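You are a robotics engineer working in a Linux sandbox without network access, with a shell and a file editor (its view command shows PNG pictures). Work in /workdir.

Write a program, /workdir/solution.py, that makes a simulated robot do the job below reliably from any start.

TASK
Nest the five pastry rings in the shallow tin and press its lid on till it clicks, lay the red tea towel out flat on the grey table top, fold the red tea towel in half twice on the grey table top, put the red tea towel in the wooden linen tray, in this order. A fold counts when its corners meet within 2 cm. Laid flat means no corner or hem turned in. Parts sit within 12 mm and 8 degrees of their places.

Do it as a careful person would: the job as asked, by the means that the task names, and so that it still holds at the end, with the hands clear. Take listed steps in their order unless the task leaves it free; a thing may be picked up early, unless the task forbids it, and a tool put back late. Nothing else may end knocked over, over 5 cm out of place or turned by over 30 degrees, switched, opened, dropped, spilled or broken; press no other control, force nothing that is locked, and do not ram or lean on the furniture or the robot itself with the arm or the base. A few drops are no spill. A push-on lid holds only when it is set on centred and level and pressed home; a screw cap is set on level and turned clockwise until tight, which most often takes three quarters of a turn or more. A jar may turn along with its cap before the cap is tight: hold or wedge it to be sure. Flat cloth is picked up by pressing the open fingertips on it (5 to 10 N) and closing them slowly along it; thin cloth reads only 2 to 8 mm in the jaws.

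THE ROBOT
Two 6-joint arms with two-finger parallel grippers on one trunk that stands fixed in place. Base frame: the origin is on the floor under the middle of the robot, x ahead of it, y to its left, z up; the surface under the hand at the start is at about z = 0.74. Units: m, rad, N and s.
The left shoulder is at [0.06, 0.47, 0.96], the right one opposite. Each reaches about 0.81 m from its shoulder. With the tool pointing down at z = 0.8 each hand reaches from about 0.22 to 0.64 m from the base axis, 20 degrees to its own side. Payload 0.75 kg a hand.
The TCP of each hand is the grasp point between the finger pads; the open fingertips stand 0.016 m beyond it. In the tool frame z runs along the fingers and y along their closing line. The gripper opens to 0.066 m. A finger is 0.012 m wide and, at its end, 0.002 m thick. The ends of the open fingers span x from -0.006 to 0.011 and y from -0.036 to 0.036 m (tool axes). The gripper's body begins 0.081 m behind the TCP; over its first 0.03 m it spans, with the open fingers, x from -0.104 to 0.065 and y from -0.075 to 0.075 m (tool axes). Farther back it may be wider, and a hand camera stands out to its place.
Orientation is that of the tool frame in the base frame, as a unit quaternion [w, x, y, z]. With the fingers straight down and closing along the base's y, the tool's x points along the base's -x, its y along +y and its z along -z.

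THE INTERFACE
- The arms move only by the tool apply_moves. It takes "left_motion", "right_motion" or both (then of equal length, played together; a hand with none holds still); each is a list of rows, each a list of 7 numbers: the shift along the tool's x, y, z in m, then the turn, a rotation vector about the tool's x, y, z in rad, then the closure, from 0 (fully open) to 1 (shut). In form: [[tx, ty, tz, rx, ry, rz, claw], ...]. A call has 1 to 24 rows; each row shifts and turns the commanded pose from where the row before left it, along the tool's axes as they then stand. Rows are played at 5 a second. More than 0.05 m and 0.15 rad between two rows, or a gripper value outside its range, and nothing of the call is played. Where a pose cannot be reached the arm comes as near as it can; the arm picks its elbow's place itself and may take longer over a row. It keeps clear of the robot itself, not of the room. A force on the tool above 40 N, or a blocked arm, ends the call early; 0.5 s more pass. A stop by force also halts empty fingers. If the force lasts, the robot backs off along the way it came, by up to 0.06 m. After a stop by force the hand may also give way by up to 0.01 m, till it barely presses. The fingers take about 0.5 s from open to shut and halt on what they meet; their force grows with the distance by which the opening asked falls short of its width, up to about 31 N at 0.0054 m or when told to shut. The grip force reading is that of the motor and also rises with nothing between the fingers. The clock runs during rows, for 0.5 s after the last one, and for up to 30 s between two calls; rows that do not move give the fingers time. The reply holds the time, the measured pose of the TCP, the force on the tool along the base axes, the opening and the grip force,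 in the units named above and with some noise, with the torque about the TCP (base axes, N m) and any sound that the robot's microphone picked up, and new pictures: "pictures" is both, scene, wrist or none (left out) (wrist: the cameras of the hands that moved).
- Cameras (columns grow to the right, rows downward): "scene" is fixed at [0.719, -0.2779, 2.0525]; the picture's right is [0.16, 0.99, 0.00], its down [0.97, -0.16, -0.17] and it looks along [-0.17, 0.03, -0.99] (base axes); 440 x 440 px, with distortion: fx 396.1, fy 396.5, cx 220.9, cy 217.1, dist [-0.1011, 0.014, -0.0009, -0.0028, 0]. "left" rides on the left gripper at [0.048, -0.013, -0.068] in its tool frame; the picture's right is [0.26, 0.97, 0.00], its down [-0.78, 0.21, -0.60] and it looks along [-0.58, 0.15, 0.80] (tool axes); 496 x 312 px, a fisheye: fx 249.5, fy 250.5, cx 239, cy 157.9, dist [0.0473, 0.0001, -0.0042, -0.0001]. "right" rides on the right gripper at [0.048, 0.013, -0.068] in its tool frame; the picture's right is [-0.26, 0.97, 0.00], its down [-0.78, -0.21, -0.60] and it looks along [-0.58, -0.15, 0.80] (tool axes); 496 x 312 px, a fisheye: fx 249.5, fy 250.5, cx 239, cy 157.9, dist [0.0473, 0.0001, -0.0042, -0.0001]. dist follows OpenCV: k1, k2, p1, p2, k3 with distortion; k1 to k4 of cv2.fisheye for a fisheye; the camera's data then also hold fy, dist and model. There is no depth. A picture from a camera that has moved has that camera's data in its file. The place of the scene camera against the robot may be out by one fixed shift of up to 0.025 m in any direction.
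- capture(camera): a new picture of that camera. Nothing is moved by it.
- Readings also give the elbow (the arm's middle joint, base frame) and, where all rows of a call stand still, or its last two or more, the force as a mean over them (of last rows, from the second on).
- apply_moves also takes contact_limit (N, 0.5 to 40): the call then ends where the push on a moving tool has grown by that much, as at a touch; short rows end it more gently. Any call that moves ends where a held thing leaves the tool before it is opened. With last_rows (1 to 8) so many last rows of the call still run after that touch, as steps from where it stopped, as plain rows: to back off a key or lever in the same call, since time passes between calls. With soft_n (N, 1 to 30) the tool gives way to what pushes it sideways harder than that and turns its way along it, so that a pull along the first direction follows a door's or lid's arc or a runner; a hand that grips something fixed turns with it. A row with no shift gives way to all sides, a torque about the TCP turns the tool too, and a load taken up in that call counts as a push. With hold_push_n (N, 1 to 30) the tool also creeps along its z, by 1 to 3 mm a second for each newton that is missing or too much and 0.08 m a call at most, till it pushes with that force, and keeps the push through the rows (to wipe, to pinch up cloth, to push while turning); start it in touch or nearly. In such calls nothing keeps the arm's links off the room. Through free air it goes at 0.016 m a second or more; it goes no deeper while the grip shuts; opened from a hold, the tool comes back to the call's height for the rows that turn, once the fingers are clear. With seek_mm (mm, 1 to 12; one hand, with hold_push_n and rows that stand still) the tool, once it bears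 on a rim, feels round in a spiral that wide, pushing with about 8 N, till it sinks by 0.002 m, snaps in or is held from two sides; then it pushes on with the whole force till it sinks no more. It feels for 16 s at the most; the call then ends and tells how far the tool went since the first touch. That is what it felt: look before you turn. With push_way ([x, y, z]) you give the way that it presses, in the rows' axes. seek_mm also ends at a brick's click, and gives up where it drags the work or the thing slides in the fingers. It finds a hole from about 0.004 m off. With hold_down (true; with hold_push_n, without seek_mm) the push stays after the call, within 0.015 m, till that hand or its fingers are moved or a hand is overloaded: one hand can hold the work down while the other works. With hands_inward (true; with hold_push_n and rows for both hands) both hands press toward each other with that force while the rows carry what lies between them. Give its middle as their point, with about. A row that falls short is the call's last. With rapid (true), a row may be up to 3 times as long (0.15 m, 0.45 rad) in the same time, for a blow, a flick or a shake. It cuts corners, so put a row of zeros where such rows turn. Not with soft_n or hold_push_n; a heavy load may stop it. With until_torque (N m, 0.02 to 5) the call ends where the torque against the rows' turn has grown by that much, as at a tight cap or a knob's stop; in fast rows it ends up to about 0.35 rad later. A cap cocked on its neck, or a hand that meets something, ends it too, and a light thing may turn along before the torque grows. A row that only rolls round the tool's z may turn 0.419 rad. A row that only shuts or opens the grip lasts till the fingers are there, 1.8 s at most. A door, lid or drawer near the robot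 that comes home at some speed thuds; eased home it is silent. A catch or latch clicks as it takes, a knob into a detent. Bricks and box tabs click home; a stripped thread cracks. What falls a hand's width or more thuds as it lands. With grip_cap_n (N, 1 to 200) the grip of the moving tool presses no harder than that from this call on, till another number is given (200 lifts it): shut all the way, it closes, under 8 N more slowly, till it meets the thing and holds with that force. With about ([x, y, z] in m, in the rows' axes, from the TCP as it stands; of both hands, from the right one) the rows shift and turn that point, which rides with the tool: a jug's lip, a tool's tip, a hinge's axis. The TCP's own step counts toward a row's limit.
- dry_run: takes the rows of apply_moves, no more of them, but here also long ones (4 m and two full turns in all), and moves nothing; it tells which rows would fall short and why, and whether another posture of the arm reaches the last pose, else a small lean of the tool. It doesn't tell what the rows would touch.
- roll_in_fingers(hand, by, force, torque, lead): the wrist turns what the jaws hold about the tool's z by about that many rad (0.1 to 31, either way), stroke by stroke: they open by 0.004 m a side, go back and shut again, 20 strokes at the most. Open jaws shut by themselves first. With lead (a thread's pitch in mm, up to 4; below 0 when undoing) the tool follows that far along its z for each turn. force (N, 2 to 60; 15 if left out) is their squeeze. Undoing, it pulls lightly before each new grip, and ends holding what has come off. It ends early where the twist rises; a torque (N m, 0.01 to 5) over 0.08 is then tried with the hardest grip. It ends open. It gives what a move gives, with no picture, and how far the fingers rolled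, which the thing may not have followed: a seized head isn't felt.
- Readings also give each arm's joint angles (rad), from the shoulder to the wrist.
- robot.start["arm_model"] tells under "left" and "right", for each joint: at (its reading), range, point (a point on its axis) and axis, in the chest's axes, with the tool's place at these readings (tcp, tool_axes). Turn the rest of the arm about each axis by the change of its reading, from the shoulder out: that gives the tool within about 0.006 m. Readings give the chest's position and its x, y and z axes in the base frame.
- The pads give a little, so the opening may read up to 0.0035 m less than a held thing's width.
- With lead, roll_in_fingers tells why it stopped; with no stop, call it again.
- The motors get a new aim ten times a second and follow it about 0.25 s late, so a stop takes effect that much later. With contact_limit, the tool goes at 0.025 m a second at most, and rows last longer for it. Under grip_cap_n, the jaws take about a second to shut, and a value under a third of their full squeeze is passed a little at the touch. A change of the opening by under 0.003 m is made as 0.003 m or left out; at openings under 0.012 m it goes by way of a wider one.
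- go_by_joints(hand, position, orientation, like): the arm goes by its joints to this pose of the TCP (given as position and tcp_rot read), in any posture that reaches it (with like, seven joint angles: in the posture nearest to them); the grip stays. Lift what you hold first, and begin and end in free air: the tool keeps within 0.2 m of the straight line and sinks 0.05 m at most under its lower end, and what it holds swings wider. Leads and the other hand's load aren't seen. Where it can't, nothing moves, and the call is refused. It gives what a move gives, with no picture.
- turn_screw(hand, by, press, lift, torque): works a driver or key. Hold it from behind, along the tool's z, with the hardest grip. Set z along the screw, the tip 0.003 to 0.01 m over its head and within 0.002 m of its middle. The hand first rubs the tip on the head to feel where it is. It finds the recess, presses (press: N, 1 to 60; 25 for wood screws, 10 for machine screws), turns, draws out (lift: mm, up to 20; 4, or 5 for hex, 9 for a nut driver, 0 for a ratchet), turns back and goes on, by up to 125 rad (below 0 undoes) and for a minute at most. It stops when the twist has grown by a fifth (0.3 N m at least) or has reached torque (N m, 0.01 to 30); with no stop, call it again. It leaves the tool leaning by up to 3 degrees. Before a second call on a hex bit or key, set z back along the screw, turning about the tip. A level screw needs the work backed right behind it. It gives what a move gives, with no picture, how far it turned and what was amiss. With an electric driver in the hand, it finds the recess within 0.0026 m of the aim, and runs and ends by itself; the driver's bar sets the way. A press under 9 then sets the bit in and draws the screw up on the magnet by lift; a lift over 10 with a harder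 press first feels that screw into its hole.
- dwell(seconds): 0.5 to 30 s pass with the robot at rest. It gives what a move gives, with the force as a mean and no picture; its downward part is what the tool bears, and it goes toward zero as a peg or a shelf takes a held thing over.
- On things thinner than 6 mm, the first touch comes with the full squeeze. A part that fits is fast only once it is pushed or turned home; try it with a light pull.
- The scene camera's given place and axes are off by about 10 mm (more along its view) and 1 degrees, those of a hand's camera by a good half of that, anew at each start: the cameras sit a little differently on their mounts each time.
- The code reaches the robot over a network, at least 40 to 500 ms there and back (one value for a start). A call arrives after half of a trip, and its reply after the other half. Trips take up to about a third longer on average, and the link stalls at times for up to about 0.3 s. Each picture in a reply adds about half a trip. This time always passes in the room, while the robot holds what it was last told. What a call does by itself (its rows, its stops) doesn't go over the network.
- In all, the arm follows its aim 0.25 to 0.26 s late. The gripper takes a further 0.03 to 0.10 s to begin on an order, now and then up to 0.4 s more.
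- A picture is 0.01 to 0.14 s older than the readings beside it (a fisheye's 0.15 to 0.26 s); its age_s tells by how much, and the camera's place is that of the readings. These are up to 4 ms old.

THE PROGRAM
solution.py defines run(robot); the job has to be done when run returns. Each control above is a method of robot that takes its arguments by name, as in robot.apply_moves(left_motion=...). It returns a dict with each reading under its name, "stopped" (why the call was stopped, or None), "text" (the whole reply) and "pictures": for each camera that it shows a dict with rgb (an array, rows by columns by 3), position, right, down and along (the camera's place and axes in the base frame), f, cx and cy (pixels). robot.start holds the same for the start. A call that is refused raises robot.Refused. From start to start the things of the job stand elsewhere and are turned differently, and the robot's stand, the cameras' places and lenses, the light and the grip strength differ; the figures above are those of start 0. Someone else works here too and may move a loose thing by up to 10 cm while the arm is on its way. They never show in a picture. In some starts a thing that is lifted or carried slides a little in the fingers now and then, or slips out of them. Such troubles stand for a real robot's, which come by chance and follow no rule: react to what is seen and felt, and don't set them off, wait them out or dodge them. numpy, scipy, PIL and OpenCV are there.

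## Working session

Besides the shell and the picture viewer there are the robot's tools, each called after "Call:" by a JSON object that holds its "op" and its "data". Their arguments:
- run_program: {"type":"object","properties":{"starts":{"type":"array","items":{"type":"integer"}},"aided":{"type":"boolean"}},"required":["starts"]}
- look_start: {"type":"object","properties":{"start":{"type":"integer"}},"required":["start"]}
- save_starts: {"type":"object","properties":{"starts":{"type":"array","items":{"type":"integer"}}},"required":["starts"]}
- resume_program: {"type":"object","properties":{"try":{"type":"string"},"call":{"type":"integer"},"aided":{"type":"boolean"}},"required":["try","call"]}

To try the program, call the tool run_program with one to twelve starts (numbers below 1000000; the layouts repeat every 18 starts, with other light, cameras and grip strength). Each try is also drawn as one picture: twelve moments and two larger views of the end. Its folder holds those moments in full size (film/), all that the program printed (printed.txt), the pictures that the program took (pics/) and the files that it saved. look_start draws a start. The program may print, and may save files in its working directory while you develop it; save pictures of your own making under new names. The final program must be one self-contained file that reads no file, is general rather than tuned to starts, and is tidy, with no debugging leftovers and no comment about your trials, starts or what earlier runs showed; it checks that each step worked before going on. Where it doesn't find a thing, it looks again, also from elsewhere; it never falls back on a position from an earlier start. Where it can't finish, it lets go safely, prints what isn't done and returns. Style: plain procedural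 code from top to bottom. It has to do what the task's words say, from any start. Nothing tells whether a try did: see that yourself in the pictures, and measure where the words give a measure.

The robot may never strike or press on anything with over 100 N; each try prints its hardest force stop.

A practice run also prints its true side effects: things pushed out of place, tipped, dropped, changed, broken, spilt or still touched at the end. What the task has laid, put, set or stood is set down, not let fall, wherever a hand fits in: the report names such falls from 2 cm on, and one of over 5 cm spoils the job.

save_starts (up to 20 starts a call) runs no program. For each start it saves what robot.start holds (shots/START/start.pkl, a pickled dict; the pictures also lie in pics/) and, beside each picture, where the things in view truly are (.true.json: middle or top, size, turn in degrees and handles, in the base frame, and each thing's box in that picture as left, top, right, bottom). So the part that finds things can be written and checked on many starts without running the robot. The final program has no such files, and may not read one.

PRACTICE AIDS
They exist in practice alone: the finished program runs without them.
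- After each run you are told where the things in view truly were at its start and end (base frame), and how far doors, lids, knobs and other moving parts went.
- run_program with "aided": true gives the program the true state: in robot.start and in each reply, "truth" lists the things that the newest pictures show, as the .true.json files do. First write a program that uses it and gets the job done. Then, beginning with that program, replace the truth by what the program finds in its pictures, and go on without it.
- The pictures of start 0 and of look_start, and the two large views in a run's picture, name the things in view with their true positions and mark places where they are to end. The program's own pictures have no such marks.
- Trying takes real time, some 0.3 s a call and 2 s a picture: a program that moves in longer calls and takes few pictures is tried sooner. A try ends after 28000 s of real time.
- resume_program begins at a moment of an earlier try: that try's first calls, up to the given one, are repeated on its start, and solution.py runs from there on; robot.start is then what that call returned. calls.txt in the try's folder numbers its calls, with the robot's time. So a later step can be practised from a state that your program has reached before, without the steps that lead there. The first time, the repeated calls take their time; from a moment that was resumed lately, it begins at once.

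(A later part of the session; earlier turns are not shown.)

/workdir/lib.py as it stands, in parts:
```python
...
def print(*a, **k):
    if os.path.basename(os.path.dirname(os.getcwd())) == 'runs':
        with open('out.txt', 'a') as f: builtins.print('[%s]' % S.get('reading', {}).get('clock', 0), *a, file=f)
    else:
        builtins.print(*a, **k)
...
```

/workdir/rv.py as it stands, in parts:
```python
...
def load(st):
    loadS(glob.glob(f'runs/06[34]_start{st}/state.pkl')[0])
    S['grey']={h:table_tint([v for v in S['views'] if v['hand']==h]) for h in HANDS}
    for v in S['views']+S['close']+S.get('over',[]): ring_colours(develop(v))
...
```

```bash
cd /workdir && cat src/80_towel.py exp/dev.py
```

```text
# ---------------------------------------------------------------- spreading, folding and putting away the towel

HALF_GRIP = 0.148           # half the distance of the hands that hold a short edge by its corners
TAIL = np.array([0.025, 0.027])     # how far within its place a pinched corner is let go, along and across


def table_views(places, distance=0.33):
    return [look_from({'right': overhead_pose('right', at_height(place, TABLE), distance, yaw)})['right']
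            for *place, yaw in places]


def find_tray():
    for shift in (0.0, 0.06):
        views = table_views([(0.42, -0.58, 0), (0.52 - shift, -0.42 - shift, 10), (0.33 + shift, -0.36 - shift, 10)])
        tray = find_slab(TRAY, views, (0.1, -0.9), (0.8, -0.05))
        if tray:
            print('tray', tray[:2])
            return tray
    raise Trouble('the linen tray was not found')


def draw_tray(tray, distance):
    """Draw the tray so far to the left (or, below 0, to the right) with the fingertips inside its leading wall."""
    middle, yaw, _ = tray
    way = level(yaw + 90) * np.sign(level(yaw + 90)[1] * distance)
    start = at_height(middle + (TRAY[1] / 2 - 0.025) * way, TABLE + 0.017)
    end = start + 0.017 * way + [0, distance, 0]
    first, last = (reaching('right', point, 0) for point in (start, end))
    fly('right', first, 0.84, claw=1)
    travel({'right': [reaching('right', start + 0.017 * way, 0), last]}, speed=0.06)
    travel({'right': [(last[0] - 0.008 * way, last[1]), (last[0] - 0.008 * way + 0.07 * UP, last[1])]}, speed=0.1)


def clear_lane():
    """Choose where the towel is to lie, beside the board, and draw the tray out of the way."""
    left = min(*slab_corners(S['board'])[:, 1], S['things']['tin'][0][1] - 0.036, 0.11)
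    S['lane'] = left - 0.018 - TOWEL[1] / 2
    S['tray home'] = tray = find_tray()
    for _ in range(3):
        overlap = slab_corners(tray)[:, 1].max() - (S['lane'] - TOWEL[1] / 2 - 0.02)
        print('lane', S['lane'], 'overlap', overlap)
        if overlap < 0:
            return
        draw_tray(tray, -overlap - 0.012)
        tray = find_tray()
    raise Trouble('the tray would not move aside')


def survey_lane():
    y = S['lane']
    views = table_views([(0.32, y + 0.08, 10), (0.62, y + 0.1, 30), (0.64, y - 0.1, 10), (0.36, y - 0.08, 0)], 0.3)
    S['charted'] = views
    return views, chart(views, (0.16, y - 0.3), (0.84, y + 0.26), step=0.002)


def pinch_corners(corners):
    """Pinch up the two near corners of the towel, each across its diagonal."""
    S['facing'] = {'left': 45, 'right': -45}
    for _ in range(6):
        found = see_corners({h: (corners[h], -45 * SIDE[h], 0) for h in HANDS if not has_cloth(h)})
        print('corners', {h: (tip[:2], round(way), round(score, 2)) for h, (tip, way, score) in found.items()})
        corners.update({h: tip for h, (tip, _, _) in found.items()})
        too_near = {h: tip + 0.05 * level(way) for h, (tip, way, _) in found.items() if tip[0] < 0.218}
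        if too_near:
            slide({h: (start, start + [0.24 - corners[h][0], 0, 0]) for h, start in too_near.items()})
            continue
        pinch({h: pinching_pose(h, tip + 0.029 * level(way), way, 90 * SIDE[h]) for h, (tip, way, _) in found.items()},
              {h: level(way) for h, (_, way, _) in found.items()})
        if all(has_cloth(h) for h in HANDS):
            return
    raise Trouble('a corner of the towel could not be pinched up')


def draw_out_corners(corners):
    """Draw the two near corners of the crumpled towel apart so that they lie flat."""
    for h in ('right', 'left'):
        tip, inward, _ = see_corners({h: (corners[h], -45 * SIDE[h], 0)})[h]
        corners[h] = np.array([0.226, S['lane'] + 0.155 * SIDE[h], CLOTH_TOP])
        slide({h: (tip + 0.022 * level(inward), corners[h] + 0.022 * level(inward))})
        if h == 'right':
            move(h, *overhead_pose(h, corners[h], 0.19, 0))


def swing_out(near):
    """Swing the hanging towel away from the robot, and draw it back until it lies flat with its near edge here."""
    y, far = S['lane'], near + 0.40
    while slack('left', *reaching('left', np.array([far, y + HALF_GRIP, TABLE + 0.51]), 45)) < 0.03:
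        far -= 0.005
    carry([(0.32, y, TABLE + 0.15, 0), (far - 0.27, y, TABLE + 0.51, 0)], HALF_GRIP, rest=8)
    stroke = [(0.18, 0.51), (0.09, 0.51), (0.005, 0.51), (0.0, 0.51), (0.005, 0.48), (0.025, 0.41), (0.065, 0.34), (0.115, 0.28)]
    sweep([(far - back, y, TABLE + z, 0) for back, z in stroke], HALF_GRIP)
    towel_truth('swung far %.3f' % far)
    carry([(near + 0.13, y, TABLE + 0.13, 0), (near + 0.045, y, TABLE + 0.05, 0), (near + 0.03, y, TABLE + 0.03, 0),
           (near + 0.04, y, TABLE + 0.02, 0)], HALF_GRIP, speed=0.12)
    release()


def smooth_near_corners(near):
    """Stroke the near corners outward to take out what the pinch has left."""
    found = see_corners({h: (np.array([near, S['lane'] + 0.165 * SIDE[h], CLOTH_TOP]), -45 * SIDE[h], 0) for h in HANDS})
    spare = np.clip(TOWEL[1] - norm(found['left'][0] - found['right'][0]), 0, 0.04)
    towel_truth('spare %.3f' % spare)
    if spare > 0.008:
        starts = {h: tip + 0.025 * level(way) for h, (tip, way, _) in found.items()}
        slide({h: (start, start + [0, (spare / 2 + 0.006) * SIDE[h], 0]) for h, start in starts.items()}, force=4)


def measure_flat(plan):
    """The four corners of the towel, from the near left one round, and whether it lies flat between them."""
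    outline = towel_outline(plan)
    found = [find_corner(plan, outermost(outline, way + 180), way, 0.03) for way in (-45, 45, 135, -135)]
    corners = np.array([tip for tip, _, _ in found])
    sides = norm(corners - np.roll(corners, -1, axis=0))
    filled = [on_chart(plan, tip + np.array([[0.007], [0.012]]) * level(way)).min() for tip, way, _ in found]
    area = len(outline) * plan['step'] ** 2 / TOWEL.prod()
    print('flat?', corners[:, :2].round(3).tolist(), 'sides', sides.round(3), 'filled', np.round(filled, 2), 'area %.2f' % area, 'scores', np.round([f[2] for f in found], 2))
    return corners, bool(np.all(sides > TOWEL[[1, 0, 1, 0]] - 0.025) and min(filled) > 0.4 and area > 0.94)


def spread_towel():
    """Lay the towel out flat. Returns its corners."""
    views, plan = survey_lane()
    near = np.clip(find_back(views) - TOWEL[0] - 0.035, 0.225, 0.25)
    for _ in range(3):
        outline = towel_outline(plan)
        corners = {h: outermost(outline, 135 * SIDE[h]) for h in HANDS}
        if norm(corners['left'] - corners['right']) < 0.28:
            draw_out_corners(corners)
        pinch_corners(corners)
        swing_out(near)
        smooth_near_corners(near)
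        rest_hand('left')
        _, plan = survey_lane()
        towel_truth('flat near %.3f' % near)
        corners, flat = measure_flat(plan)
        if flat:
            return corners
    raise Trouble('the towel would not lie flat')


def lay_on_corners(targets):
    """Set the pinched corners down on these corners, and let go."""
    goals = {h: reaching(h, at_height(tip, TABLE + 0.027) + [TAIL[0], -TAIL[1] * SIDE[h], 0], S['facing'][h])
             for h, tip in targets.items()}
    travel({h: [(p + [0.008, 0, 0.025], R), (p, R)] for h, (p, R) in goals.items()}, speed=0.08, rest=1)
    pairs('over')
    release()


def first_fold(corners):
    """Hang the towel by its near corners, lay its lower half out away from the robot and bring the upper half back."""
    pinch_corners({'left': corners[0], 'right': corners[1]})
    x, y = 0.26, S['lane']
    carry([(0.36, y, TABLE + 0.2, 0), (0.36, y, TABLE + 0.5, 0), (x + 0.01, y, TABLE + 0.5, 0), (x, y, TABLE + 0.49, 0)],
          HALF_GRIP, rest=10)
    pairs('hang')
    stroke = [(0.02, 0.486), (0.05, 0.47), (0.08, 0.445), (0.12, 0.408), (0.16, 0.366), (0.2, 0.325), (0.24, 0.285),
              (0.27, 0.255), (0.285, 0.245), (0.29, 0.24)]
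    sweep([(x + ahead, y, TABLE + z, 0) for ahead, z in stroke], HALF_GRIP)
    reply = carry([(x + 0.22, y, TABLE + 0.21, 0), (x + 0.15, y, TABLE + 0.15, 0), (x + 0.09, y, TABLE + 0.1, 0)],
                  HALF_GRIP, speed=0.15, rest=2, pictures='wrist')
    below = {h: corner_in(look(h, reply), np.array([x + 0.02, y + 0.175 * SIDE[h], CLOTH_TOP]), -45 * SIDE[h]) for h in HANDS}
    pairs('near'); print('below', below)
    lay_on_corners({h: tip for h, (tip, _, _) in below.items()})
    return {h: tip for h, (tip, _, _) in below.items()}


def second_fold(below):
    """Hang the doubled towel by its left edge, turn it to face the robot and fold it in the same way."""
    width = 0.052
    found = see_corners({'left': (below['left'] + [0.245, 0, 0.005], -135, -45), 'right': (below['left'], -45, 45)})
    print('corners 2', found)
    clear = {'left': 0.008, 'right': 0.005}
    S['facing'] = {'left': 45, 'right': 135}
    scrape({h: pinching_pose(h, at_height(tip, CLOTH_TOP) + (width / 2 - clear[h]) * level(way), way, 90) for h, (tip, way, _) in found.items()},
           {h: level(way) for h, (_, way, _) in found.items()}, width)
    pairs('scraped')
    half = norm((tips('left') - tips('right'))[:2]) / 2 + 0.003
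    middle, x, y = (tips('left') + tips('right')) / 2, 0.27, S['lane']
    print('half', half)
    carry([(middle[0], middle[1] - 0.04, TABLE + 0.15, -90), (middle[0], middle[1] - 0.08, TABLE + 0.41, -85),
           (0.33, y, TABLE + 0.41, 0), (x, y, TABLE + 0.38, 0), (x, y, TABLE + 0.35, 0)], half, rest=14)
    pairs('hang')
    stroke = [(0.02, 0.34), (0.05, 0.325), (0.08, 0.30), (0.12, 0.262), (0.16, 0.22), (0.2, 0.18), (0.24, 0.14),
              (0.265, 0.118), (0.275, 0.11)]
    sweep([(x + ahead, y, TABLE + z, 0) for ahead, z in stroke], half)
    pairs('half laid')
    reply = carry([(x + 0.19, y, TABLE + 0.13, 0), (x + 0.11, y, TABLE + 0.09, 0)], half, speed=0.15, rest=2, pictures='wrist')
    views = {h: look(h, reply) for h in HANDS}; S['pics'] += views.values()
    below = {h: corner_in(views[h], np.array([x + 0.035, y + 0.125 * SIDE[h], CLOTH_TOP]), -45 * SIDE[h], CLOTH_TOP + 0.002) for h in HANDS}
    pairs('near'); print('below', below)
    TAIL[:] = 0.03, 0.03
    lay_on_corners({h: tip for h, (tip, _, _) in below.items()})
    return {h: tip for h, (tip, _, _) in below.items()}


# ---- development harness
import pickle, time, os
np.set_printoptions(precision=4, suppress=True, linewidth=200)
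LOG = []
_call = call
def call(control, **arguments):
    if S['reading']['clock'] > S.get('limit', 1e9): raise RuntimeError('time limit')
    S.setdefault('heard', '')
    reply = _call(control, **arguments)
    if reply.get('heard'): print('HEARD', reply['heard'])
    if control != 'capture':
        S['n'] = S.get('n', 0) + 1
    LOG.append(dict(control=control, n=S.get('n', 0), r={k: v for k, v in reply.items() if k != 'text'}, cmd=dict(S['command']), claw=dict(S['claw']), tag=S.get('tag', '')))
    return reply
def save(name='state'):
    pickle.dump({k: v for k, v in S.items() if k != 'robot'}, open(name + '.pkl', 'wb'))
    print('saved', name, 'at call', S.get('n'), 'clock', S['reading']['clock'])
def savelog():
    pickle.dump(LOG, open('log.pkl', 'wb'))
def restore(robot, path):
    S.update(pickle.load(open(path, 'rb')))
    S['robot'] = robot
    S['reading'] = {**S['reading'], **robot.start}
def show(h, p=None, tag=''):
    P, R = tool(h)
    r = S['reading']
    print(tag, h, r['clock'], 'at', P, '' if p is None else 'err %s' % np.round((P - p) * 1000, 1), 'F', r[h + '_contact_force'], 'gap', gap(h), r[h + '_grip_force'])
def truth():
    r = call('capture', camera='scene')
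    return {t['name']: t for t in r['truth']}
def start_number():
    return int(os.getcwd().split('start')[-1].split('_')[0])
def quick(robot):
    begin(robot)
    path = '/workdir/cal/%d.pkl' % start_number()
    if os.path.exists(path):
        S.update(pickle.load(open(path, 'rb')))
        return False
    S['views'] = survey()
    pickle.dump({k: S[k] for k in ('errors', 'mount', 'fingers', 'views')}, open(path, 'wb'))
    return True
def towel_truth(tag=''):
    t = truth().get('red tea towel')
    if t is None:
        print(tag, 'towel not in view'); return None
    c = np.array(t['own_corners'])
    print(tag, 'towel', c.round(3).tolist(), 'open', t['lies_open'], 'top', t['top_z'], 'sides', norm(c - np.roll(c, -1, 0)).round(3), {k: v for k, v in t.items() if k not in ('own_corners', 'corners', 'name', 'box', 'lies_open', 'top_z', 'centre')})
    return c
import builtins, sys
def print(*a, **k):
    if os.path.basename(os.path.dirname(os.getcwd())) == 'runs':
        with open('out.txt', 'a') as f: builtins.print('[%s]' % S.get('reading', {}).get('clock', 0), *a, file=f)
    else:
        builtins.print(*a, **k)
def rejoin(robot, folder):
    restore(robot, '/workdir/runs/%s/state.pkl' % folder)
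    log = pickle.load(open('/workdir/runs/%s/log.pkl' % folder, 'rb'))
    entry = [l for l in log if l['control'] != 'capture' and l['r'].get('clock', 0) <= robot.start['clock'] + 0.01][-1]
    S['command'], S['claw'], S['adrift'] = dict(entry['cmd']), dict(entry['claw']), set()
    S['reading'] = {**S['reading'], **entry['r'], **robot.start}
    print('rejoined at', entry['r']['clock'], robot.start['clock'])
def tname(n): return {'tin':'shallow tin','lid':'deep tin lid'}.get(n,n+' pastry ring')
def trace(what, name, pose, score, views, *more):
    T = {t['name']: t for t in S['reading'].get('truth', [])}.get(tname(name))
    print(what, name, 'score %.2f' % score, 'foot', (pose[0] * 1000).round(1), 'tilt %.1f' % degrees_between(pose[1], UP), '' if T is None else 'true %s %s' % (((middle_of(name, pose) - T['centre']) * 1000).round(), T['tilt']), *more)
    S.setdefault('trace', []).append(dict(what=what, name=name, pose=pose, score=score, clock=S['reading']['clock'], others=others_than(name), held=S['held'], views=[{k: v[k] for k in v if k not in ('tint', 'shade', 'free', 'with held', *RINGS)} for v in views]))
def save(name='state'):
    slim = lambda v: {k: v[k] for k in v if k not in ('tint', 'shade', 'free', 'with held', *RINGS)}
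    pickle.dump({k: ([slim(x) for x in v] if k in ('views', 'pics', 'over') else v) for k, v in S.items() if k != 'robot'}, open(name + '.pkl', 'wb'))
    print('saved', name, 'at call', S.get('n'), 'clock', S['reading']['clock'])
def keep_chart(plan, corners=()):
    views = S.get('charted'); views = views if isinstance(views, list) else [views]
    P = plan['points']; best = np.zeros(P.shape[:2]); im = np.zeros(P.shape[:2] + (3,), np.uint8)
    for v in views:
        uv = project(v, P); d = v['place'] - P; w = ((sample(v['free'], uv) > 0.99) + 1e-3) * d[..., 2] / norm(d) ** 3
        m = w > best; im[m] = sample(v['rgb'], uv)[m]; best = np.maximum(best, w)
    im = im[:, :, ::-1].copy(); c = (plan['cloth'] > 0.55).astype(np.uint8)
    im[(c - cv2.erode(c, disc(1))) > 0] = (0, 255, 0)
    for tip, way, sc in corners:
        for an in (way - 45, way + 45):
            cv2.line(im, *[tuple((((q[:2] - P[0, 0, :2]) / plan['step'])[::-1]).round().astype(int).tolist()) for q in (tip, tip + 0.05 * level(an))], (255, 255, 0), 1)
    im = np.ascontiguousarray(im[::-1, ::-1])
    cv2.putText(im, '%d ' % S['reading']['clock'] + ' '.join('%.2f' % c[2] for c in corners), (3, 14), 0, 0.45, (0, 255, 255), 1)
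    S.setdefault('charts', []).append(im)
def prepare(robot):
    quick(robot)
    S['grey'] = {h: table_tint([v for v in S['views'] if v['hand'] == h]) for h in HANDS}
    for v in S['views']: develop(v)
def towel_truth(tag=''):
    if 'truth' not in S['robot'].start: return None
    t = truth().get('red tea towel')
    if t is None:
        print(tag, 'towel not in view'); return None
    c = np.array(t['own_corners'])
    print(tag, 'towel', c.round(3).tolist(), 'open', t['lies_open'], 'top', t['top_z'])
    return c
def skip_rings():
    S['board'] = find_slab(BOARD, S['views'], (0.1, -0.1), (0.7, 0.5))
    import json, glob
    for f in glob.glob('/workdir/shots/%d/pics/*.true.json' % (start_number() % 18)) + glob.glob('/workdir/shots/%d/pics/*.true.json' % (start_number() % 18 + 18)):
        for t in json.load(open(f))['things']:
            if t['name'] == 'shallow tin': S['things']['tin'] = (np.array(t['centre']), UP)
def save(name='state'):
    slim = lambda v: {k: v[k] for k in v if k not in ('tint', 'shade', 'free', 'with held', *RINGS)}
    pickle.dump({k: ([slim(x) for x in v] if k in ('views', 'pics', 'over') else v) for k, v in S.items() if k not in ('robot', 'charted')}, open(name + '.pkl', 'wb'))
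    print('saved', name, 'at call', S.get('n'), 'clock', S['reading']['clock'])
def pairs(tag):
    if 'truth' not in S['robot'].start: return None
    t = truth().get('red tea towel')
    if t is None: print(tag, 'not seen'); return
    c = np.array(t['own_corners']); mm = lambda v: (v * 1000).round().astype(int).tolist()
    print(tag, 'A-D', mm(c[0] - c[3]), 'B-C', mm(c[1] - c[2]), 'C', mm(c[2]), 'D', mm(c[3]), 'top', t['top_z'], 'open', t['lies_open'], 'spread', round(1000 * max(norm(a - b) for a in c for b in c)))
    S.setdefault('pairs', []).append((tag, S['reading']['clock'], c, {h: tips(h) for h in HANDS}))
    return c
def mark(name):
    print('MARK', name, S['reading']['clock'])
```

```bash
cd /workdir && cat exp/e53.py && cat exp/cloth7.py && cat build.sh o.sh && cat viz.py
```

```text
import traceback
def pinch_corners(corners):
    S['facing'] = {'left': 45, 'right': -45}
    depth = {'left': (0.036, 0.042)[start_number() % 2], 'right': 0.029}
    for _ in range(6):
        found = see_corners({h: (corners[h], -45 * SIDE[h], 0) for h in HANDS if not has_cloth(h)})
        corners.update({h: tip for h, (tip, _, _) in found.items()})
        too_near = {h: tip + 0.05 * level(way) for h, (tip, way, _) in found.items() if tip[0] < 0.218}
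        if too_near:
            slide({h: (start, start + [0.24 - corners[h][0], 0, 0]) for h, start in too_near.items()})
            continue
        pinch({h: pinching_pose(h, tip + depth[h] * level(way), way, 90 * SIDE[h]) for h, (tip, way, _) in found.items()},
              {h: level(way) for h, (_, way, _) in found.items()})
        if all(has_cloth(h) for h in HANDS):
            return
    raise Trouble('a corner of the towel could not be pinched up')
def draw_out_corners(corners):
    for h in ('right', 'left'):
        tip, inward, _ = see_corners({h: (corners[h], -45 * SIDE[h], 0)})[h]
        corners[h] = np.array([0.235, S['lane'] + 0.155 * SIDE[h], CLOTH_TOP])
        slide({h: (tip + 0.022 * level(inward), corners[h] + 0.022 * level(inward))})
        if h == 'right':
            move(h, *overhead_pose(h, corners[h], 0.19, 0))
def clear_lane():
    left = min(*slab_corners(S['board'])[:, 1], S['things']['tin'][0][1] - 0.036, 0.11)
    S['lane'] = left - 0.035 - TOWEL[1] / 2
    S['tray home'] = tray = find_tray()
    overlap = slab_corners(tray)[:, 1].max() - (S['lane'] - TOWEL[1] / 2 - 0.02)
    if overlap > 0:
        draw_tray(tray, -overlap - 0.012)
    S['tray'] = (tray[0] - [0, max(overlap + 0.012, 0) * (overlap > 0), 0], *tray[1:])
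def quick_fold():
    _, plan = None, chart(table_views([(0.36, S['lane'], 0)], 0.33), (0.16, S['lane'] - 0.3), (0.7, S['lane'] + 0.26), step=0.002)
    outline = towel_outline(plan)
    corners = {h: outermost(outline, 135 * SIDE[h]) for h in HANDS}
    draw_out_corners(corners)
    return first_fold([corners['left'], corners['right']])
def neaten_truth(rounds=2):
    for _ in range(rounds):
        c = pairs('neaten')
        strokes = {}
        for h, top, bottom in (('left', 0, 3), ('right', 1, 2)):
            miss = at_height(c[bottom] - c[top], 0)
            if norm(miss) > 0.007:
                start = at_height(c[top], CLOTH_TOP + 0.002) + 0.024 * level(-45 * SIDE[h])
                strokes[h] = (start, start + miss + 0.003 * unit(miss))
        if not strokes: return c
        slide(strokes, force=4)
    return pairs('neat')
def hook(h, point):
    R = hand_axes(-90, 42)
    at = lambda dy, z: (at_height(point, TABLE + z) + [0, dy, 0] - R @ PAD, R)
    fly(h, at(0.02, 0.05), 0.81, claw=claw_for(0.032))
    settle(h, *at(0.015, 0.02), within=0.002, tries=2)
    S['pics'].append(look(h))
    travel({h: [at(0.008, 0.011), at(-0.018, 0.011)]}, speed=0.06)
    S['pics'].append(look(h))
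    jaws({h: 0.0}, rows=3)
    squeeze([h])
    print('hooked', gap(h), S['reading'][h + '_grip_force'], tips(h) - point)
    travel({h: [(tool(h)[0] + 0.02 * UP, R)]}, speed=0.08)
def second_fold(below, face):
    width = 0.05
    rest_hand('left')
    tip, way, score = see_corners({'right': (below['left'], -45, 0)})['right']
    near = pinching_pose('right', at_height(tip, CLOTH_TOP) + (width / 2 - 0.005) * level(way), way, 90)
    fly('right', (near[0] + [-0.01, -0.1, 0.06], near[1]), 0.81)
    far, inward, score2 = see_corners({'left': (below['left'] + [0.23, 0, 0.01], -135, -60)})['left']
    print('corners 2', tip, way, score, far, inward, score2)
    S['facing'] = {'left': 0, 'right': 135}
    back = heading(tip - far)
    if face:
        hook('left', far)
        scrape({'right': near}, {'right': level(way)}, width)
    else:
        grip = at_height(far, CLOTH_TOP) + (width / 2 - 0.005) * level(back) + 0.02 * level(back + 90)
        scrape({'left': pinching_pose('left', grip, back, 90), 'right': near}, {'left': level(back), 'right': level(way)}, width)
    pairs('scraped')
    insets = {'left': [-(tips('left') - far) @ level(back - 90), (tips('left') - far) @ level(back)], 'right': [-(tips('right') - tip) @ level(back - 90), -(tips('right') - tip) @ level(back)]}
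    half = norm((tips('left') - tips('right'))[:2]) / 2 + (0.007 if face else 0.002)
    middle, x, y = (tips('left') + tips('right')) / 2, 0.27, S['lane'] + 0.05
    print('half', half, 'insets', insets)
    carry([(middle[0], middle[1] - 0.04, TABLE + 0.15, -90), (middle[0] - 0.01, middle[1] - 0.08, TABLE + 0.39, -85),
           (0.33, y, TABLE + 0.39, 0), (x, y, TABLE + 0.37, 0), (x, y, TABLE + 0.34, 0)], half, rest=14)
    pairs('hang')
    stroke = [(0.02, 0.33), (0.05, 0.315), (0.08, 0.29), (0.12, 0.255), (0.16, 0.215), (0.2, 0.175), (0.24, 0.135),
              (0.26, 0.116), (0.27, 0.11)]
    sweep([(x + ahead, y, TABLE + z, 0) for ahead, z in stroke], half)
    pairs('half laid')
    reply = carry([(x + 0.19, y, TABLE + 0.13, 0), (x + 0.11, y, TABLE + 0.09, 0)], half, speed=0.15, rest=2, pictures='wrist')
    views = {h: look(h, reply) for h in HANDS}; S['pics'] += views.values()
    guess = {'left': y + half + insets['left'][1], 'right': y - half - insets['right'][1]}
    below = {h: corner_in(views[h], np.array([x + 0.035, guess[h], CLOTH_TOP]), -45 * SIDE[h], CLOTH_TOP + (0.012 if h == 'left' else 0.002)) for h in HANDS}
    c = pairs('near'); print('below', below)
    corner = (c[1] + c[2]) / 2
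    goals = {'right': at_height(corner, TABLE + 0.03) + [insets['right'][0], insets['right'][1], 0]}
    goals['left'] = at_height(goals['right'], TABLE + 0.04) + [insets['left'][0] - insets['right'][0] + np.clip(below['left'][0][0] - corner[0], -0.03, 0.03), 2 * half, 0]
    goals = {h: reaching(h, goals[h], S['facing'][h]) for h in HANDS}
    if face:
        R = hand_axes(0, 35); goals['left'] = (goals['left'][0] + goals['left'][1] @ PAD - R @ PAD, R)
    travel({h: [(p + [0.008, 0, 0.025], R), (p, R)] for h, (p, R) in goals.items()}, speed=0.08, rest=1)
    pairs('over')
    jaws({'left': 0.03 if face else 0.05, 'right': 0.05}, rows=3)
    travel({h: [(tool(h)[0] + (np.array([-0.03, 0, 0.01]) if face and h == 'left' else 0.04 * UP), tool(h)[1]), (tool(h)[0] + [-0.03 * (face and h == 'left'), 0, 0.09], tool(h)[1])] for h in HANDS}, speed=0.12)
    return corner, y
def stack(tag):
    c = pairs(tag)
    if c is not None: print('   stack A,B,C,D', ((c - c[1:3].mean(0))[:, :2] * 1000).round().astype(int).tolist())
    return c
def put_away(corner, variant):
    views = table_views([(corner[0] + 0.07, corner[1] + 0.1, 0)], 0.28); S['pics'] += views; S['charted'] = views
    plan = chart(views, corner - [0.08, 0.08, 0], corner + [0.27, 0.33, 0], z=TABLE + 0.012, step=0.002)
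    outline = towel_outline(plan)
    box = [find_corner(plan, outermost(outline, way + 180), way, 0.03)[0] for way in (45, 135, -135, -45)]
    print('box', np.array(box)[:, :2].round(3).tolist())
    tray = find_tray(); S['tray'] = tray
    middle, yaw = at_height(tray[0], TABLE), (tray[1] + 45) % 90 - 45
    h, width = 'right', 0.056
    if variant == 0:
        inward = heading(box[0] + box[3] - box[1] - box[2]); edge = (box[1] + box[2]) / 2
        band = outline[np.abs((outline - edge) @ level(inward + 90)) < 0.01]
        edge = edge + ((band - edge) @ level(inward)).min() * level(inward)
        pose = pinching_pose(h, at_height(edge, CLOTH_TOP) + (width / 2 - 0.005) * level(inward), inward, 90)
        scrape({h: pose}, {h: level(inward)}, width); stack('gripped')
        p = tips(h); turn = yaw - 90
        at = lambda ahead, z: reaching(h, middle + ahead * level(yaw) + z * UP, turn)
        travel({h: [reaching(h, at_height(p, TABLE + 0.2) - [0.04, 0, 0], inward + 90), at(-0.16, 0.2)]}, speed=0.15, rest=4); stack('hang'); S['pics'].append(look(h))
        travel({h: [at(-0.15, 0.16), at(-0.06, 0.11), at(0.02, 0.06), at(0.045, 0.035)]}, speed=0.12)
    else:
        inward = heading(box[2] + box[3] - box[0] - box[1]); edge = box[0] + (0.5, 0.3)[variant - 1] * (box[1] - box[0])
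        band = outline[np.abs((outline - edge) @ level(inward + 90)) < 0.01]
        edge = edge + ((band - edge) @ level(inward)).min() * level(inward)
        pose = pinching_pose(h, at_height(edge, CLOTH_TOP) + (width / 2 - 0.005) * level(inward), inward, -90)
        scrape({h: pose}, {h: level(inward)}, width); stack('gripped')
        p = tips(h); off = (0.0, -0.032)[variant - 1]
        at = lambda ahead, z: reaching(h, middle + ahead * level(yaw - 90) + off * level(yaw) + z * UP, yaw)
        travel({h: [reaching(h, at_height(p, TABLE + 0.06) - [0, 0.01, 0], inward - 90), at(-0.19, 0.065), at(-0.05, 0.06)]}, speed=0.1); stack('on rim'); S['pics'].append(look(h))
        travel({h: [at(0.05, 0.05), at(0.08, 0.04), at(0.07, 0.03)]}, speed=0.1)
    stack('in tray')
    jaws({h: 0.056}, rows=3)
    travel({h: [(tool(h)[0] + 0.08 * UP, tool(h)[1])]}, speed=0.12)
    stack('let go'); S['pics'] += table_views([(*middle[:2], 0)], 0.26)
def run(robot):
    prepare(robot); S['limit'] = 330
    n = start_number()
    try:
        skip_rings()
        rest_hand('left')
        clear_lane()
        below = quick_fold()
        c = neaten_truth()
        below = {'left': at_height(c[3], CLOTH_TOP), 'right': at_height(c[2], CLOTH_TOP)}
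        S['below'] = below; mark('fold1')
        corner, y = second_fold(below, (n // 2) % 2 == 1)
        stack('fold 2'); mark('fold2')
        rest_hand('left')
        put_away(corner, n % 3)
        print('DONE')
    except Exception:
        print(traceback.format_exc()[-600:])
    save(); savelog()
def finger_heights(h, inward):
    P, R = tool(h)
    across = R[:, 1] * np.sign(R[:, 1] @ inward) * (gap(h) / 2 + 0.001)
    return (P + R @ PAD - across)[2], (P + R @ PAD + across)[2]     # outer, inner
def press_all(poses, force):
    aims = {h: p + 0.002 * UP for h, (p, R) in poses.items()}; todo = list(aims)
    for _ in range(8):
        travel({h: [(aims[h], poses[h][1])] for h in todo}, speed=0.07)
        for h in list(todo):
            missing = force + 3.5 - S['reading'][h + '_contact_force'][2]
            give = 0.0002 + 0.003 * norm((aims[h] - shoulder(h))[:2]) ** 2
            if missing < 1.5 or h in S['adrift']: todo.remove(h)
            else: aims[h] = aims[h] - UP * min(missing * give, 0.008)
        if not todo: break
    return aims
def rock(inward, angles):
    # turn the commanded poses about the fingertips; a positive angle lowers the outer finger
    paths = {}
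    for h, a in angles.items():
        p, R = S['command'][h]
        Q = rot(a * np.cross(inward[h], UP)) @ R
        paths[h] = [(p + R @ PAD - Q @ PAD, Q)]
    play(paths)
def gather(grips, width=0.044, force=8, favour=0.0001, follow=1.0):
    # grips: hand -> (place of the middle between the fingertips, axes, inward direction)
    poses = {h: (p - R @ PAD, R) for h, (p, R, d) in grips.items()}
    inward = {h: g[2] for h, g in grips.items()}
    travel({h: [(p + 0.06 * UP, R)] for h, (p, R) in poses.items()}, claws={h: claw_for(width) for h in poses})
    settle_all({h: (p + 0.02 * UP, R) for h, (p, R) in poses.items()}, within=0.0015, tries=2)
    press_all(poses, force)
    first = {h: np.subtract(*finger_heights(h, inward[h])) for h in grips}
    rock(inward, {h: 0.06 for h in grips}); outer = {h: finger_heights(h, inward[h]) for h in grips}
    rock(inward, {h: -0.12 for h in grips}); inner = {h: finger_heights(h, inward[h]) for h in grips}
    want = {h: outer[h][0] - inner[h][1] - favour for h in grips}
    for k in range(4):
        miss = {h: (np.subtract(*finger_heights(h, inward[h])) - want[h]) / (gap(h) + 0.002) for h in grips}
        miss = {h: m for h, m in miss.items() if abs(m) > 0.004}
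        if not miss: break
        rock(inward, miss)
    for h in grips:
        print('rock', h, 'first %.2f want %.2f got %.2f' % (1000 * first[h], 1000 * want[h], 1000 * np.subtract(*finger_heights(h, inward[h]))), np.round(outer[h], 4), np.round(inner[h], 4), k, 'off', ((tips(h) - grips[h][0]) * 1000).round(1), S['reading'][h + '_contact_force'], S['reading'][h + '_ft_torque'])
        look(h)
    start = {h: tips(h) + inward[h] * gap(h) / 2 for h in grips}
    steps = list(np.linspace(width, 0.012, 9)[1:]) + [0.006, 0.003, 0.003]
    base = dict(S['command'])
    play({h: [(base[h][0] + 0.001 * (k % 2) * UP + follow * inward[h] * (width - w) / 2, base[h][1]) for k, w in enumerate(steps)] for h in grips}, {h: [claw_for(w) for w in steps[:8]] + [1, 1, 1] for h in grips})
    for h in grips: print('shut', h, gap(h), S['reading'][h + '_grip_force'], 'inner finger moved', ((tips(h) + inward[h] * gap(h) / 2 - start[h]) @ inward[h] * 1000).round(1))
    for _ in range(3):
        weak = [h for h in poses if S['reading'][h + '_grip_force'] < 14 or gap(h) > 0.008]
        if not weak: break
        work_all(weak, [claw_for(max(0.0035, max(gap(h) for h in weak) + 0.0005))] * 2)
        work_all(weak, [1, 1])
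    here = {h: tips(h) for h in grips}
    go_tips({h: [(here[h] + 0.04 * UP, grips[h][1])] for h in grips}, speed=0.08, rest=1)
    return here
#!/bin/bash
# build.sh [exp main]  -> solution.py
cd /workdir
if [ -n "$1" ]; then cat $(ls src/[0-8]*.py) exp/dev.py "$@" > solution.py; else cat src/*.py > solution.py; fi
cat $(ls src/[0-8]*.py) exp/dev.py > lib.py
python3 -m py_compile solution.py
#!/bin/bash
# o.sh RUN pattern [width]
cd /workdir; for d in runs/$1_*; do echo "== ${d##*start}"; sed 's/np.float64//g; s/array//g' $d/out.txt | grep -E "$2" | cut -c1-${3:-170}; done
from lib import *
def big(view,sc=2):
    return cv2.resize(view['rgb'][:,:,::-1],None,fx=sc,fy=sc,interpolation=cv2.INTER_CUBIC)
def circ(c,r,axis=(0,0,1),n=64):
    a=np.linspace(0,2*np.pi,n); M=swing(UP,unit(axis)) if unit(axis)[2]>-0.99 else np.eye(3)
    return np.array(c)+np.stack([r*np.cos(a),r*np.sin(a),0*a],-1)@M.T
def line(im,uv,col,sc=2,closed=False):
    cv2.polylines(im,[np.round(((uv+0.5)*sc-0.5)*16).astype(np.int32)],closed,col,1,cv2.LINE_AA,4)
def dots(im,uv,col,sc=2,r=1):
    for p in np.reshape(uv,(-1,2)): cv2.circle(im,tuple(np.round((p+0.5)*sc-0.5).astype(int).tolist()),r,col,-1)
def grid(ims,cols,out='v/a.png'):
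    H=max(i.shape[0] for i in ims); W=max(i.shape[1] for i in ims); M=np.zeros((((len(ims)+cols-1)//cols)*H,cols*W,3),np.uint8)
    for k,i in enumerate(ims): M[k//cols*H:k//cols*H+i.shape[0],k%cols*W:k%cols*W+i.shape[1]]=i if i.ndim==3 else i[:,:,None]
    cv2.imwrite(out,M)
def crop(im,uv,half,sc=2):
    c=(np.array(uv)*sc).astype(int); p=cv2.copyMakeBorder(im,half,half,half,half,0); c=np.clip(c,0,[im.shape[1],im.shape[0]])
    return p[c[1]:c[1]+2*half,c[0]:c[0]+2*half]
def text(im,t):
    cv2.putText(im,str(t),(3,14),0,0.5,(0,255,255),1); return im
def loadS(path):
    S.clear(); S.update(pickle.load(open(path,'rb')))
```

```bash
cd /workdir && cat src/30_camera.py src/45_table.py; ls runs | tail -30; python3 -c "
import json,glob
for f in glob.glob('shots/0/pics/*scene*.true.json'):
    d=json.load(open(f))
    print({k:v for k,v in d.items() if k!='things'})
    for t in d['things']:
        if 'towel' in t['name'] or 'tray' in t['name']: print(t)
"
```

```text
# ---------------------------------------------------------------- hand cameras

def camera_axes(picture):
    return Rotation.from_matrix(np.array([picture['right'], picture['down'], picture['along']], float).T).as_matrix()


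def bearings(view, uv):
    """Directions, in the camera's axes, of pixels of a fisheye picture."""
    k = view['dist']
    x, y = (uv[..., 0] - view['cx']) / view['f'], (uv[..., 1] - view['cy']) / view['fy']
    r = np.maximum(np.hypot(x, y), 1e-9)
    angle = r
    for _ in range(5):
        a = angle * angle
        angle = r / (1 + a * (k[0] + a * (k[1] + a * (k[2] + a * k[3]))))
    return np.stack([np.sin(angle) * x / r, np.sin(angle) * y / r, np.cos(angle)], -1)


def project(view, points):
    """Pixels of points given in the base frame."""
    k = view['dist']
    c = (points - view['place']) @ view['axes']
    r = np.maximum(np.hypot(c[..., 0], c[..., 1]), 1e-9)
    angle = np.minimum(np.arctan2(r, c[..., 2]), 1.6)
    a = angle * angle
    scale = angle * (1 + a * (k[0] + a * (k[1] + a * (k[2] + a * k[3])))) / r
    return np.stack([view['f'] * scale * c[..., 0] + view['cx'], view['fy'] * scale * c[..., 1] + view['cy']], -1)


def on_plane(view, uv, z):
    """Where the rays of these pixels meet the level plane at height z."""
    d = bearings(view, np.asarray(uv, float)) @ view['axes'].T
    return view['place'] + d * ((z - view['place'][2]) / np.minimum(d[..., 2], -1e-3))[..., None]


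def sample(image, uv, outside=0):
    """Values of an image at pixels, interpolated."""
    flat = np.asarray(uv, np.float32).reshape(-1, 2)
    padded = np.resize(flat, ((len(flat) + 511) // 512, 512, 2))
    values = cv2.remap(image, padded, None, cv2.INTER_LINEAR, borderValue=(outside,) * 3)
    return values.reshape(-1, *image.shape[2:])[:len(flat)].reshape(uv.shape[:-1] + image.shape[2:])


def place_view(view):
    """Put a picture where its camera truly was."""
    h = view['hand']
    place, axes = S['mount'][h]
    R = camera_axes(view) @ axes.T
    view['q'] = inverse(h, view['position'] - R @ place, R)
    view['place'], view['axes'] = true_camera(h, view['q'], S['errors'][h])
    view['tool'] = true_tool(h, view['q'], S['errors'][h])
    return view


def raw_view(h, reply):
    if h not in reply.get('pictures', {}):
        reply = call('capture', camera=h)
    return dict(reply['pictures'][h], hand=h, read=read_pose(h), gap=gap(h))


def tint(rgb):
    """Red and blue of each pixel against its green, as logarithms."""
    rgb = cv2.GaussianBlur(rgb.astype(np.float32), (0, 0), 0.7) + 6
    return np.log(rgb[..., [0, 2]] / rgb[..., 1:2])


def table_tint(views):
    """The tint of the grey table top: the commonest one near neutral."""
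    tints = np.concatenate([tint(v['rgb'])[::4, ::4][v['rgb'][::4, ::4, 1] > 60] for v in views])
    middle = np.array([0.05, -0.05])
    for radius in (0.2, 0.15, 0.1, 0.07, 0.05, 0.05, 0.04, 0.04):
        middle = np.median(tints[norm(tints - middle) < radius], axis=0)
    return middle.astype(np.float32)


def disc(radius):
    return cv2.getStructuringElement(cv2.MORPH_ELLIPSE, (2 * radius + 1,) * 2)


def plane(low, high, z, step):
    """A grid of points on a level plane; rows run along x."""
    x, y = np.meshgrid(np.arange(low[0], high[0], step), np.arange(low[1], high[1], step), indexing='ij')
    return np.stack([x, y, np.full_like(x, z)], -1)


def finger_points(width, side, sections=FINGER):
    """Points on one finger, in the tool's axes, with the jaws this wide open."""
    return np.array([[x, side * (width / 2 + y), z] for z, back, front, thick in sections
                     for x in np.linspace(back, front, 3) for y in np.linspace(0, thick, 3)])


def cover(view, points, free):
    """Mark the pixels behind a convex body as not free."""
    cv2.fillConvexPoly(free, cv2.convexHull(np.round(project(view, points)).astype(np.int32)), 0)


def develop(view):
    """Add to a placed picture its tints, its shades and the pixels that the fingers leave free."""
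    free = np.ones(view['rgb'].shape[:2], np.float32)
    for side in (-1, 1):
        cover(view, view['tool'][0] + finger_points(view['gap'], side) @ view['tool'][1].T, free)
    rows, columns = np.indices(free.shape)
    free[np.hypot(columns - view['cx'], rows - view['cy']) > 1.1 * view['f']] = 0
    view['free'] = cv2.erode(free, disc(2), borderValue=0)
    view['tint'] = tint(view['rgb']) - S['grey'][view['hand']]
    view['shade'] = np.log(cv2.GaussianBlur(view['rgb'].astype(np.float32), (0, 0), 0.8) + 25)
    return view


def look(h, reply=None):
    return develop(place_view(raw_view(h, reply or {})))


# ---------------------------------------------------------------- seeing the board, the tray and the tub

TABLE = 0.740
BOARD = np.array([0.270, 0.190, 0.012])
TRAY = np.array([0.340, 0.260, 0.035])
TUB_TOP = 0.805
CORNERS = np.array([[1, 1], [1, -1], [-1, -1], [-1, 1]]) / 2


def mosaic(views, points, layer, share=50):
    """What the pictures show at these points: of those that see a point, the value at this percentile."""
    stack = []
    for view in views:
        uv = project(view, points)
        seen = (sample(view['free'], uv) > 0.99) & (norm(points - view['place']) < 0.55)
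        stack.append(np.where(seen, sample(layer(view), uv), np.inf))
    stack = np.sort(stack, axis=0)
    count = np.isfinite(stack).sum(0)
    values = np.take_along_axis(stack, (np.maximum(count - 1, 0) * share // 100)[None], 0)[0]
    return np.where(count > 0, values, 0).astype(np.float32)


def woodiness(view):
    red, blue = view['tint'][..., 0], view['tint'][..., 1]
    return np.clip(np.minimum(red / 0.15, -blue / 0.22), 0, 1) * np.clip((-blue - 0.6 * red) / 0.08, 0, 1)


def blueness(view):
    return np.clip(np.minimum(-view['tint'][..., 0], view['tint'][..., 1]) / 0.1, 0, 1)


def inside(slab, points):
    """How far points lie within the edges of a rectangle (middle, heading, size)."""
    middle, yaw, size = slab
    return np.min(size[:2] / 2 - np.abs(((points - middle) @ rot_z(np.radians(yaw)))[..., :2]), axis=-1)


def slab_corners(slab):
    middle, yaw, size = slab
    return middle + np.c_[CORNERS * size[:2], np.zeros(4)] @ rot_z(np.radians(yaw)).T


def find_slab(size, views, low, high):
    """The wooden rectangle of this size within these bounds, or None."""
    step = 0.003
    points = plane(low, high, TABLE + size[2], step)
    wood = mosaic(views, points, woodiness)
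    patch = plane((-0.24, -0.24), (0.241, 0.241), 0, step)
    best = (0.0, None)
    for yaw in np.arange(-90, 90, 1.5):
        depth = inside((np.zeros(3), yaw, size), patch)
        within, without = (np.clip(1 - np.abs(depth - d) / 0.008, 0, 1) for d in (0.008, -0.008))
        answer = cv2.filter2D(wood, -1, (within / within.sum() - without / without.sum()).astype(np.float32),
                              borderType=cv2.BORDER_CONSTANT)
        if answer.max() > best[0]:
            best = (answer.max(), (points[np.unravel_index(answer.argmax(), answer.shape)], yaw, size))
    return best[1] if best[0] > 0.5 else None


def find_tub(views):
    """The ground that the blue tub covers, as points that the left hand has to keep clear of."""
    top, foot = (plane((0.3, 0.2), (0.8, 0.6), z, 0.004) for z in (TUB_TOP - 0.003, TABLE + 0.01))
    blue = np.minimum(mosaic(views, top, blueness, 20), mosaic(views, foot, blueness, 20)) > 0.5
    covered = cv2.dilate(cv2.morphologyEx(blue.astype(np.uint8), cv2.MORPH_OPEN, disc(6)), disc(1))
    return cKDTree(top[covered > 0, :2])
068_start50
068_start51
068_start53
069_start36
069_start38
069_start41
069_start43
069_start46
069_start50
070_start36
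070_start37
070_start38
070_start39
070_start40
070_start41
070_start43
070_start44
071_start41
072_start36
072_start37
072_start38
072_start39
072_start40
072_start41
072_start42
072_start43
072_start44
072_start45
072_start46
072_start47
{'time_s': 0.0}
{'name': 'red tea towel', 'centre': [0.387, -0.171, 0.757], 'corners': [[0.265, -0.097, 0.77], [0.3, -0.291, 0.741], [0.528, -0.259, 0.755], [0.511, -0.104, 0.741]], 'top_z': 0.796, 'own_corners': [[0.265, -0.097, 0.77], [0.3, -0.291, 0.741], [0.528, -0.259, 0.755], [0.511, -0.104, 0.741]], 'lies_open': 0.25, 'box': [197, 143, 265, 228]}
{'name': 'linen tray', 'top': [0.399, -0.49, 0.746], 'size': [0.248, 0.328], 'yaw': -100.0}
{'name': 'wooden linen tray', 'centre': [0.399, -0.49, 0.757], 'size': [0.26, 0.34, 0.035], 'yaw': -100.0, 'tilt': 0, 'foot_top_z': [0.74, 0.775], 'box': [100, 151, 183, 253]}
```

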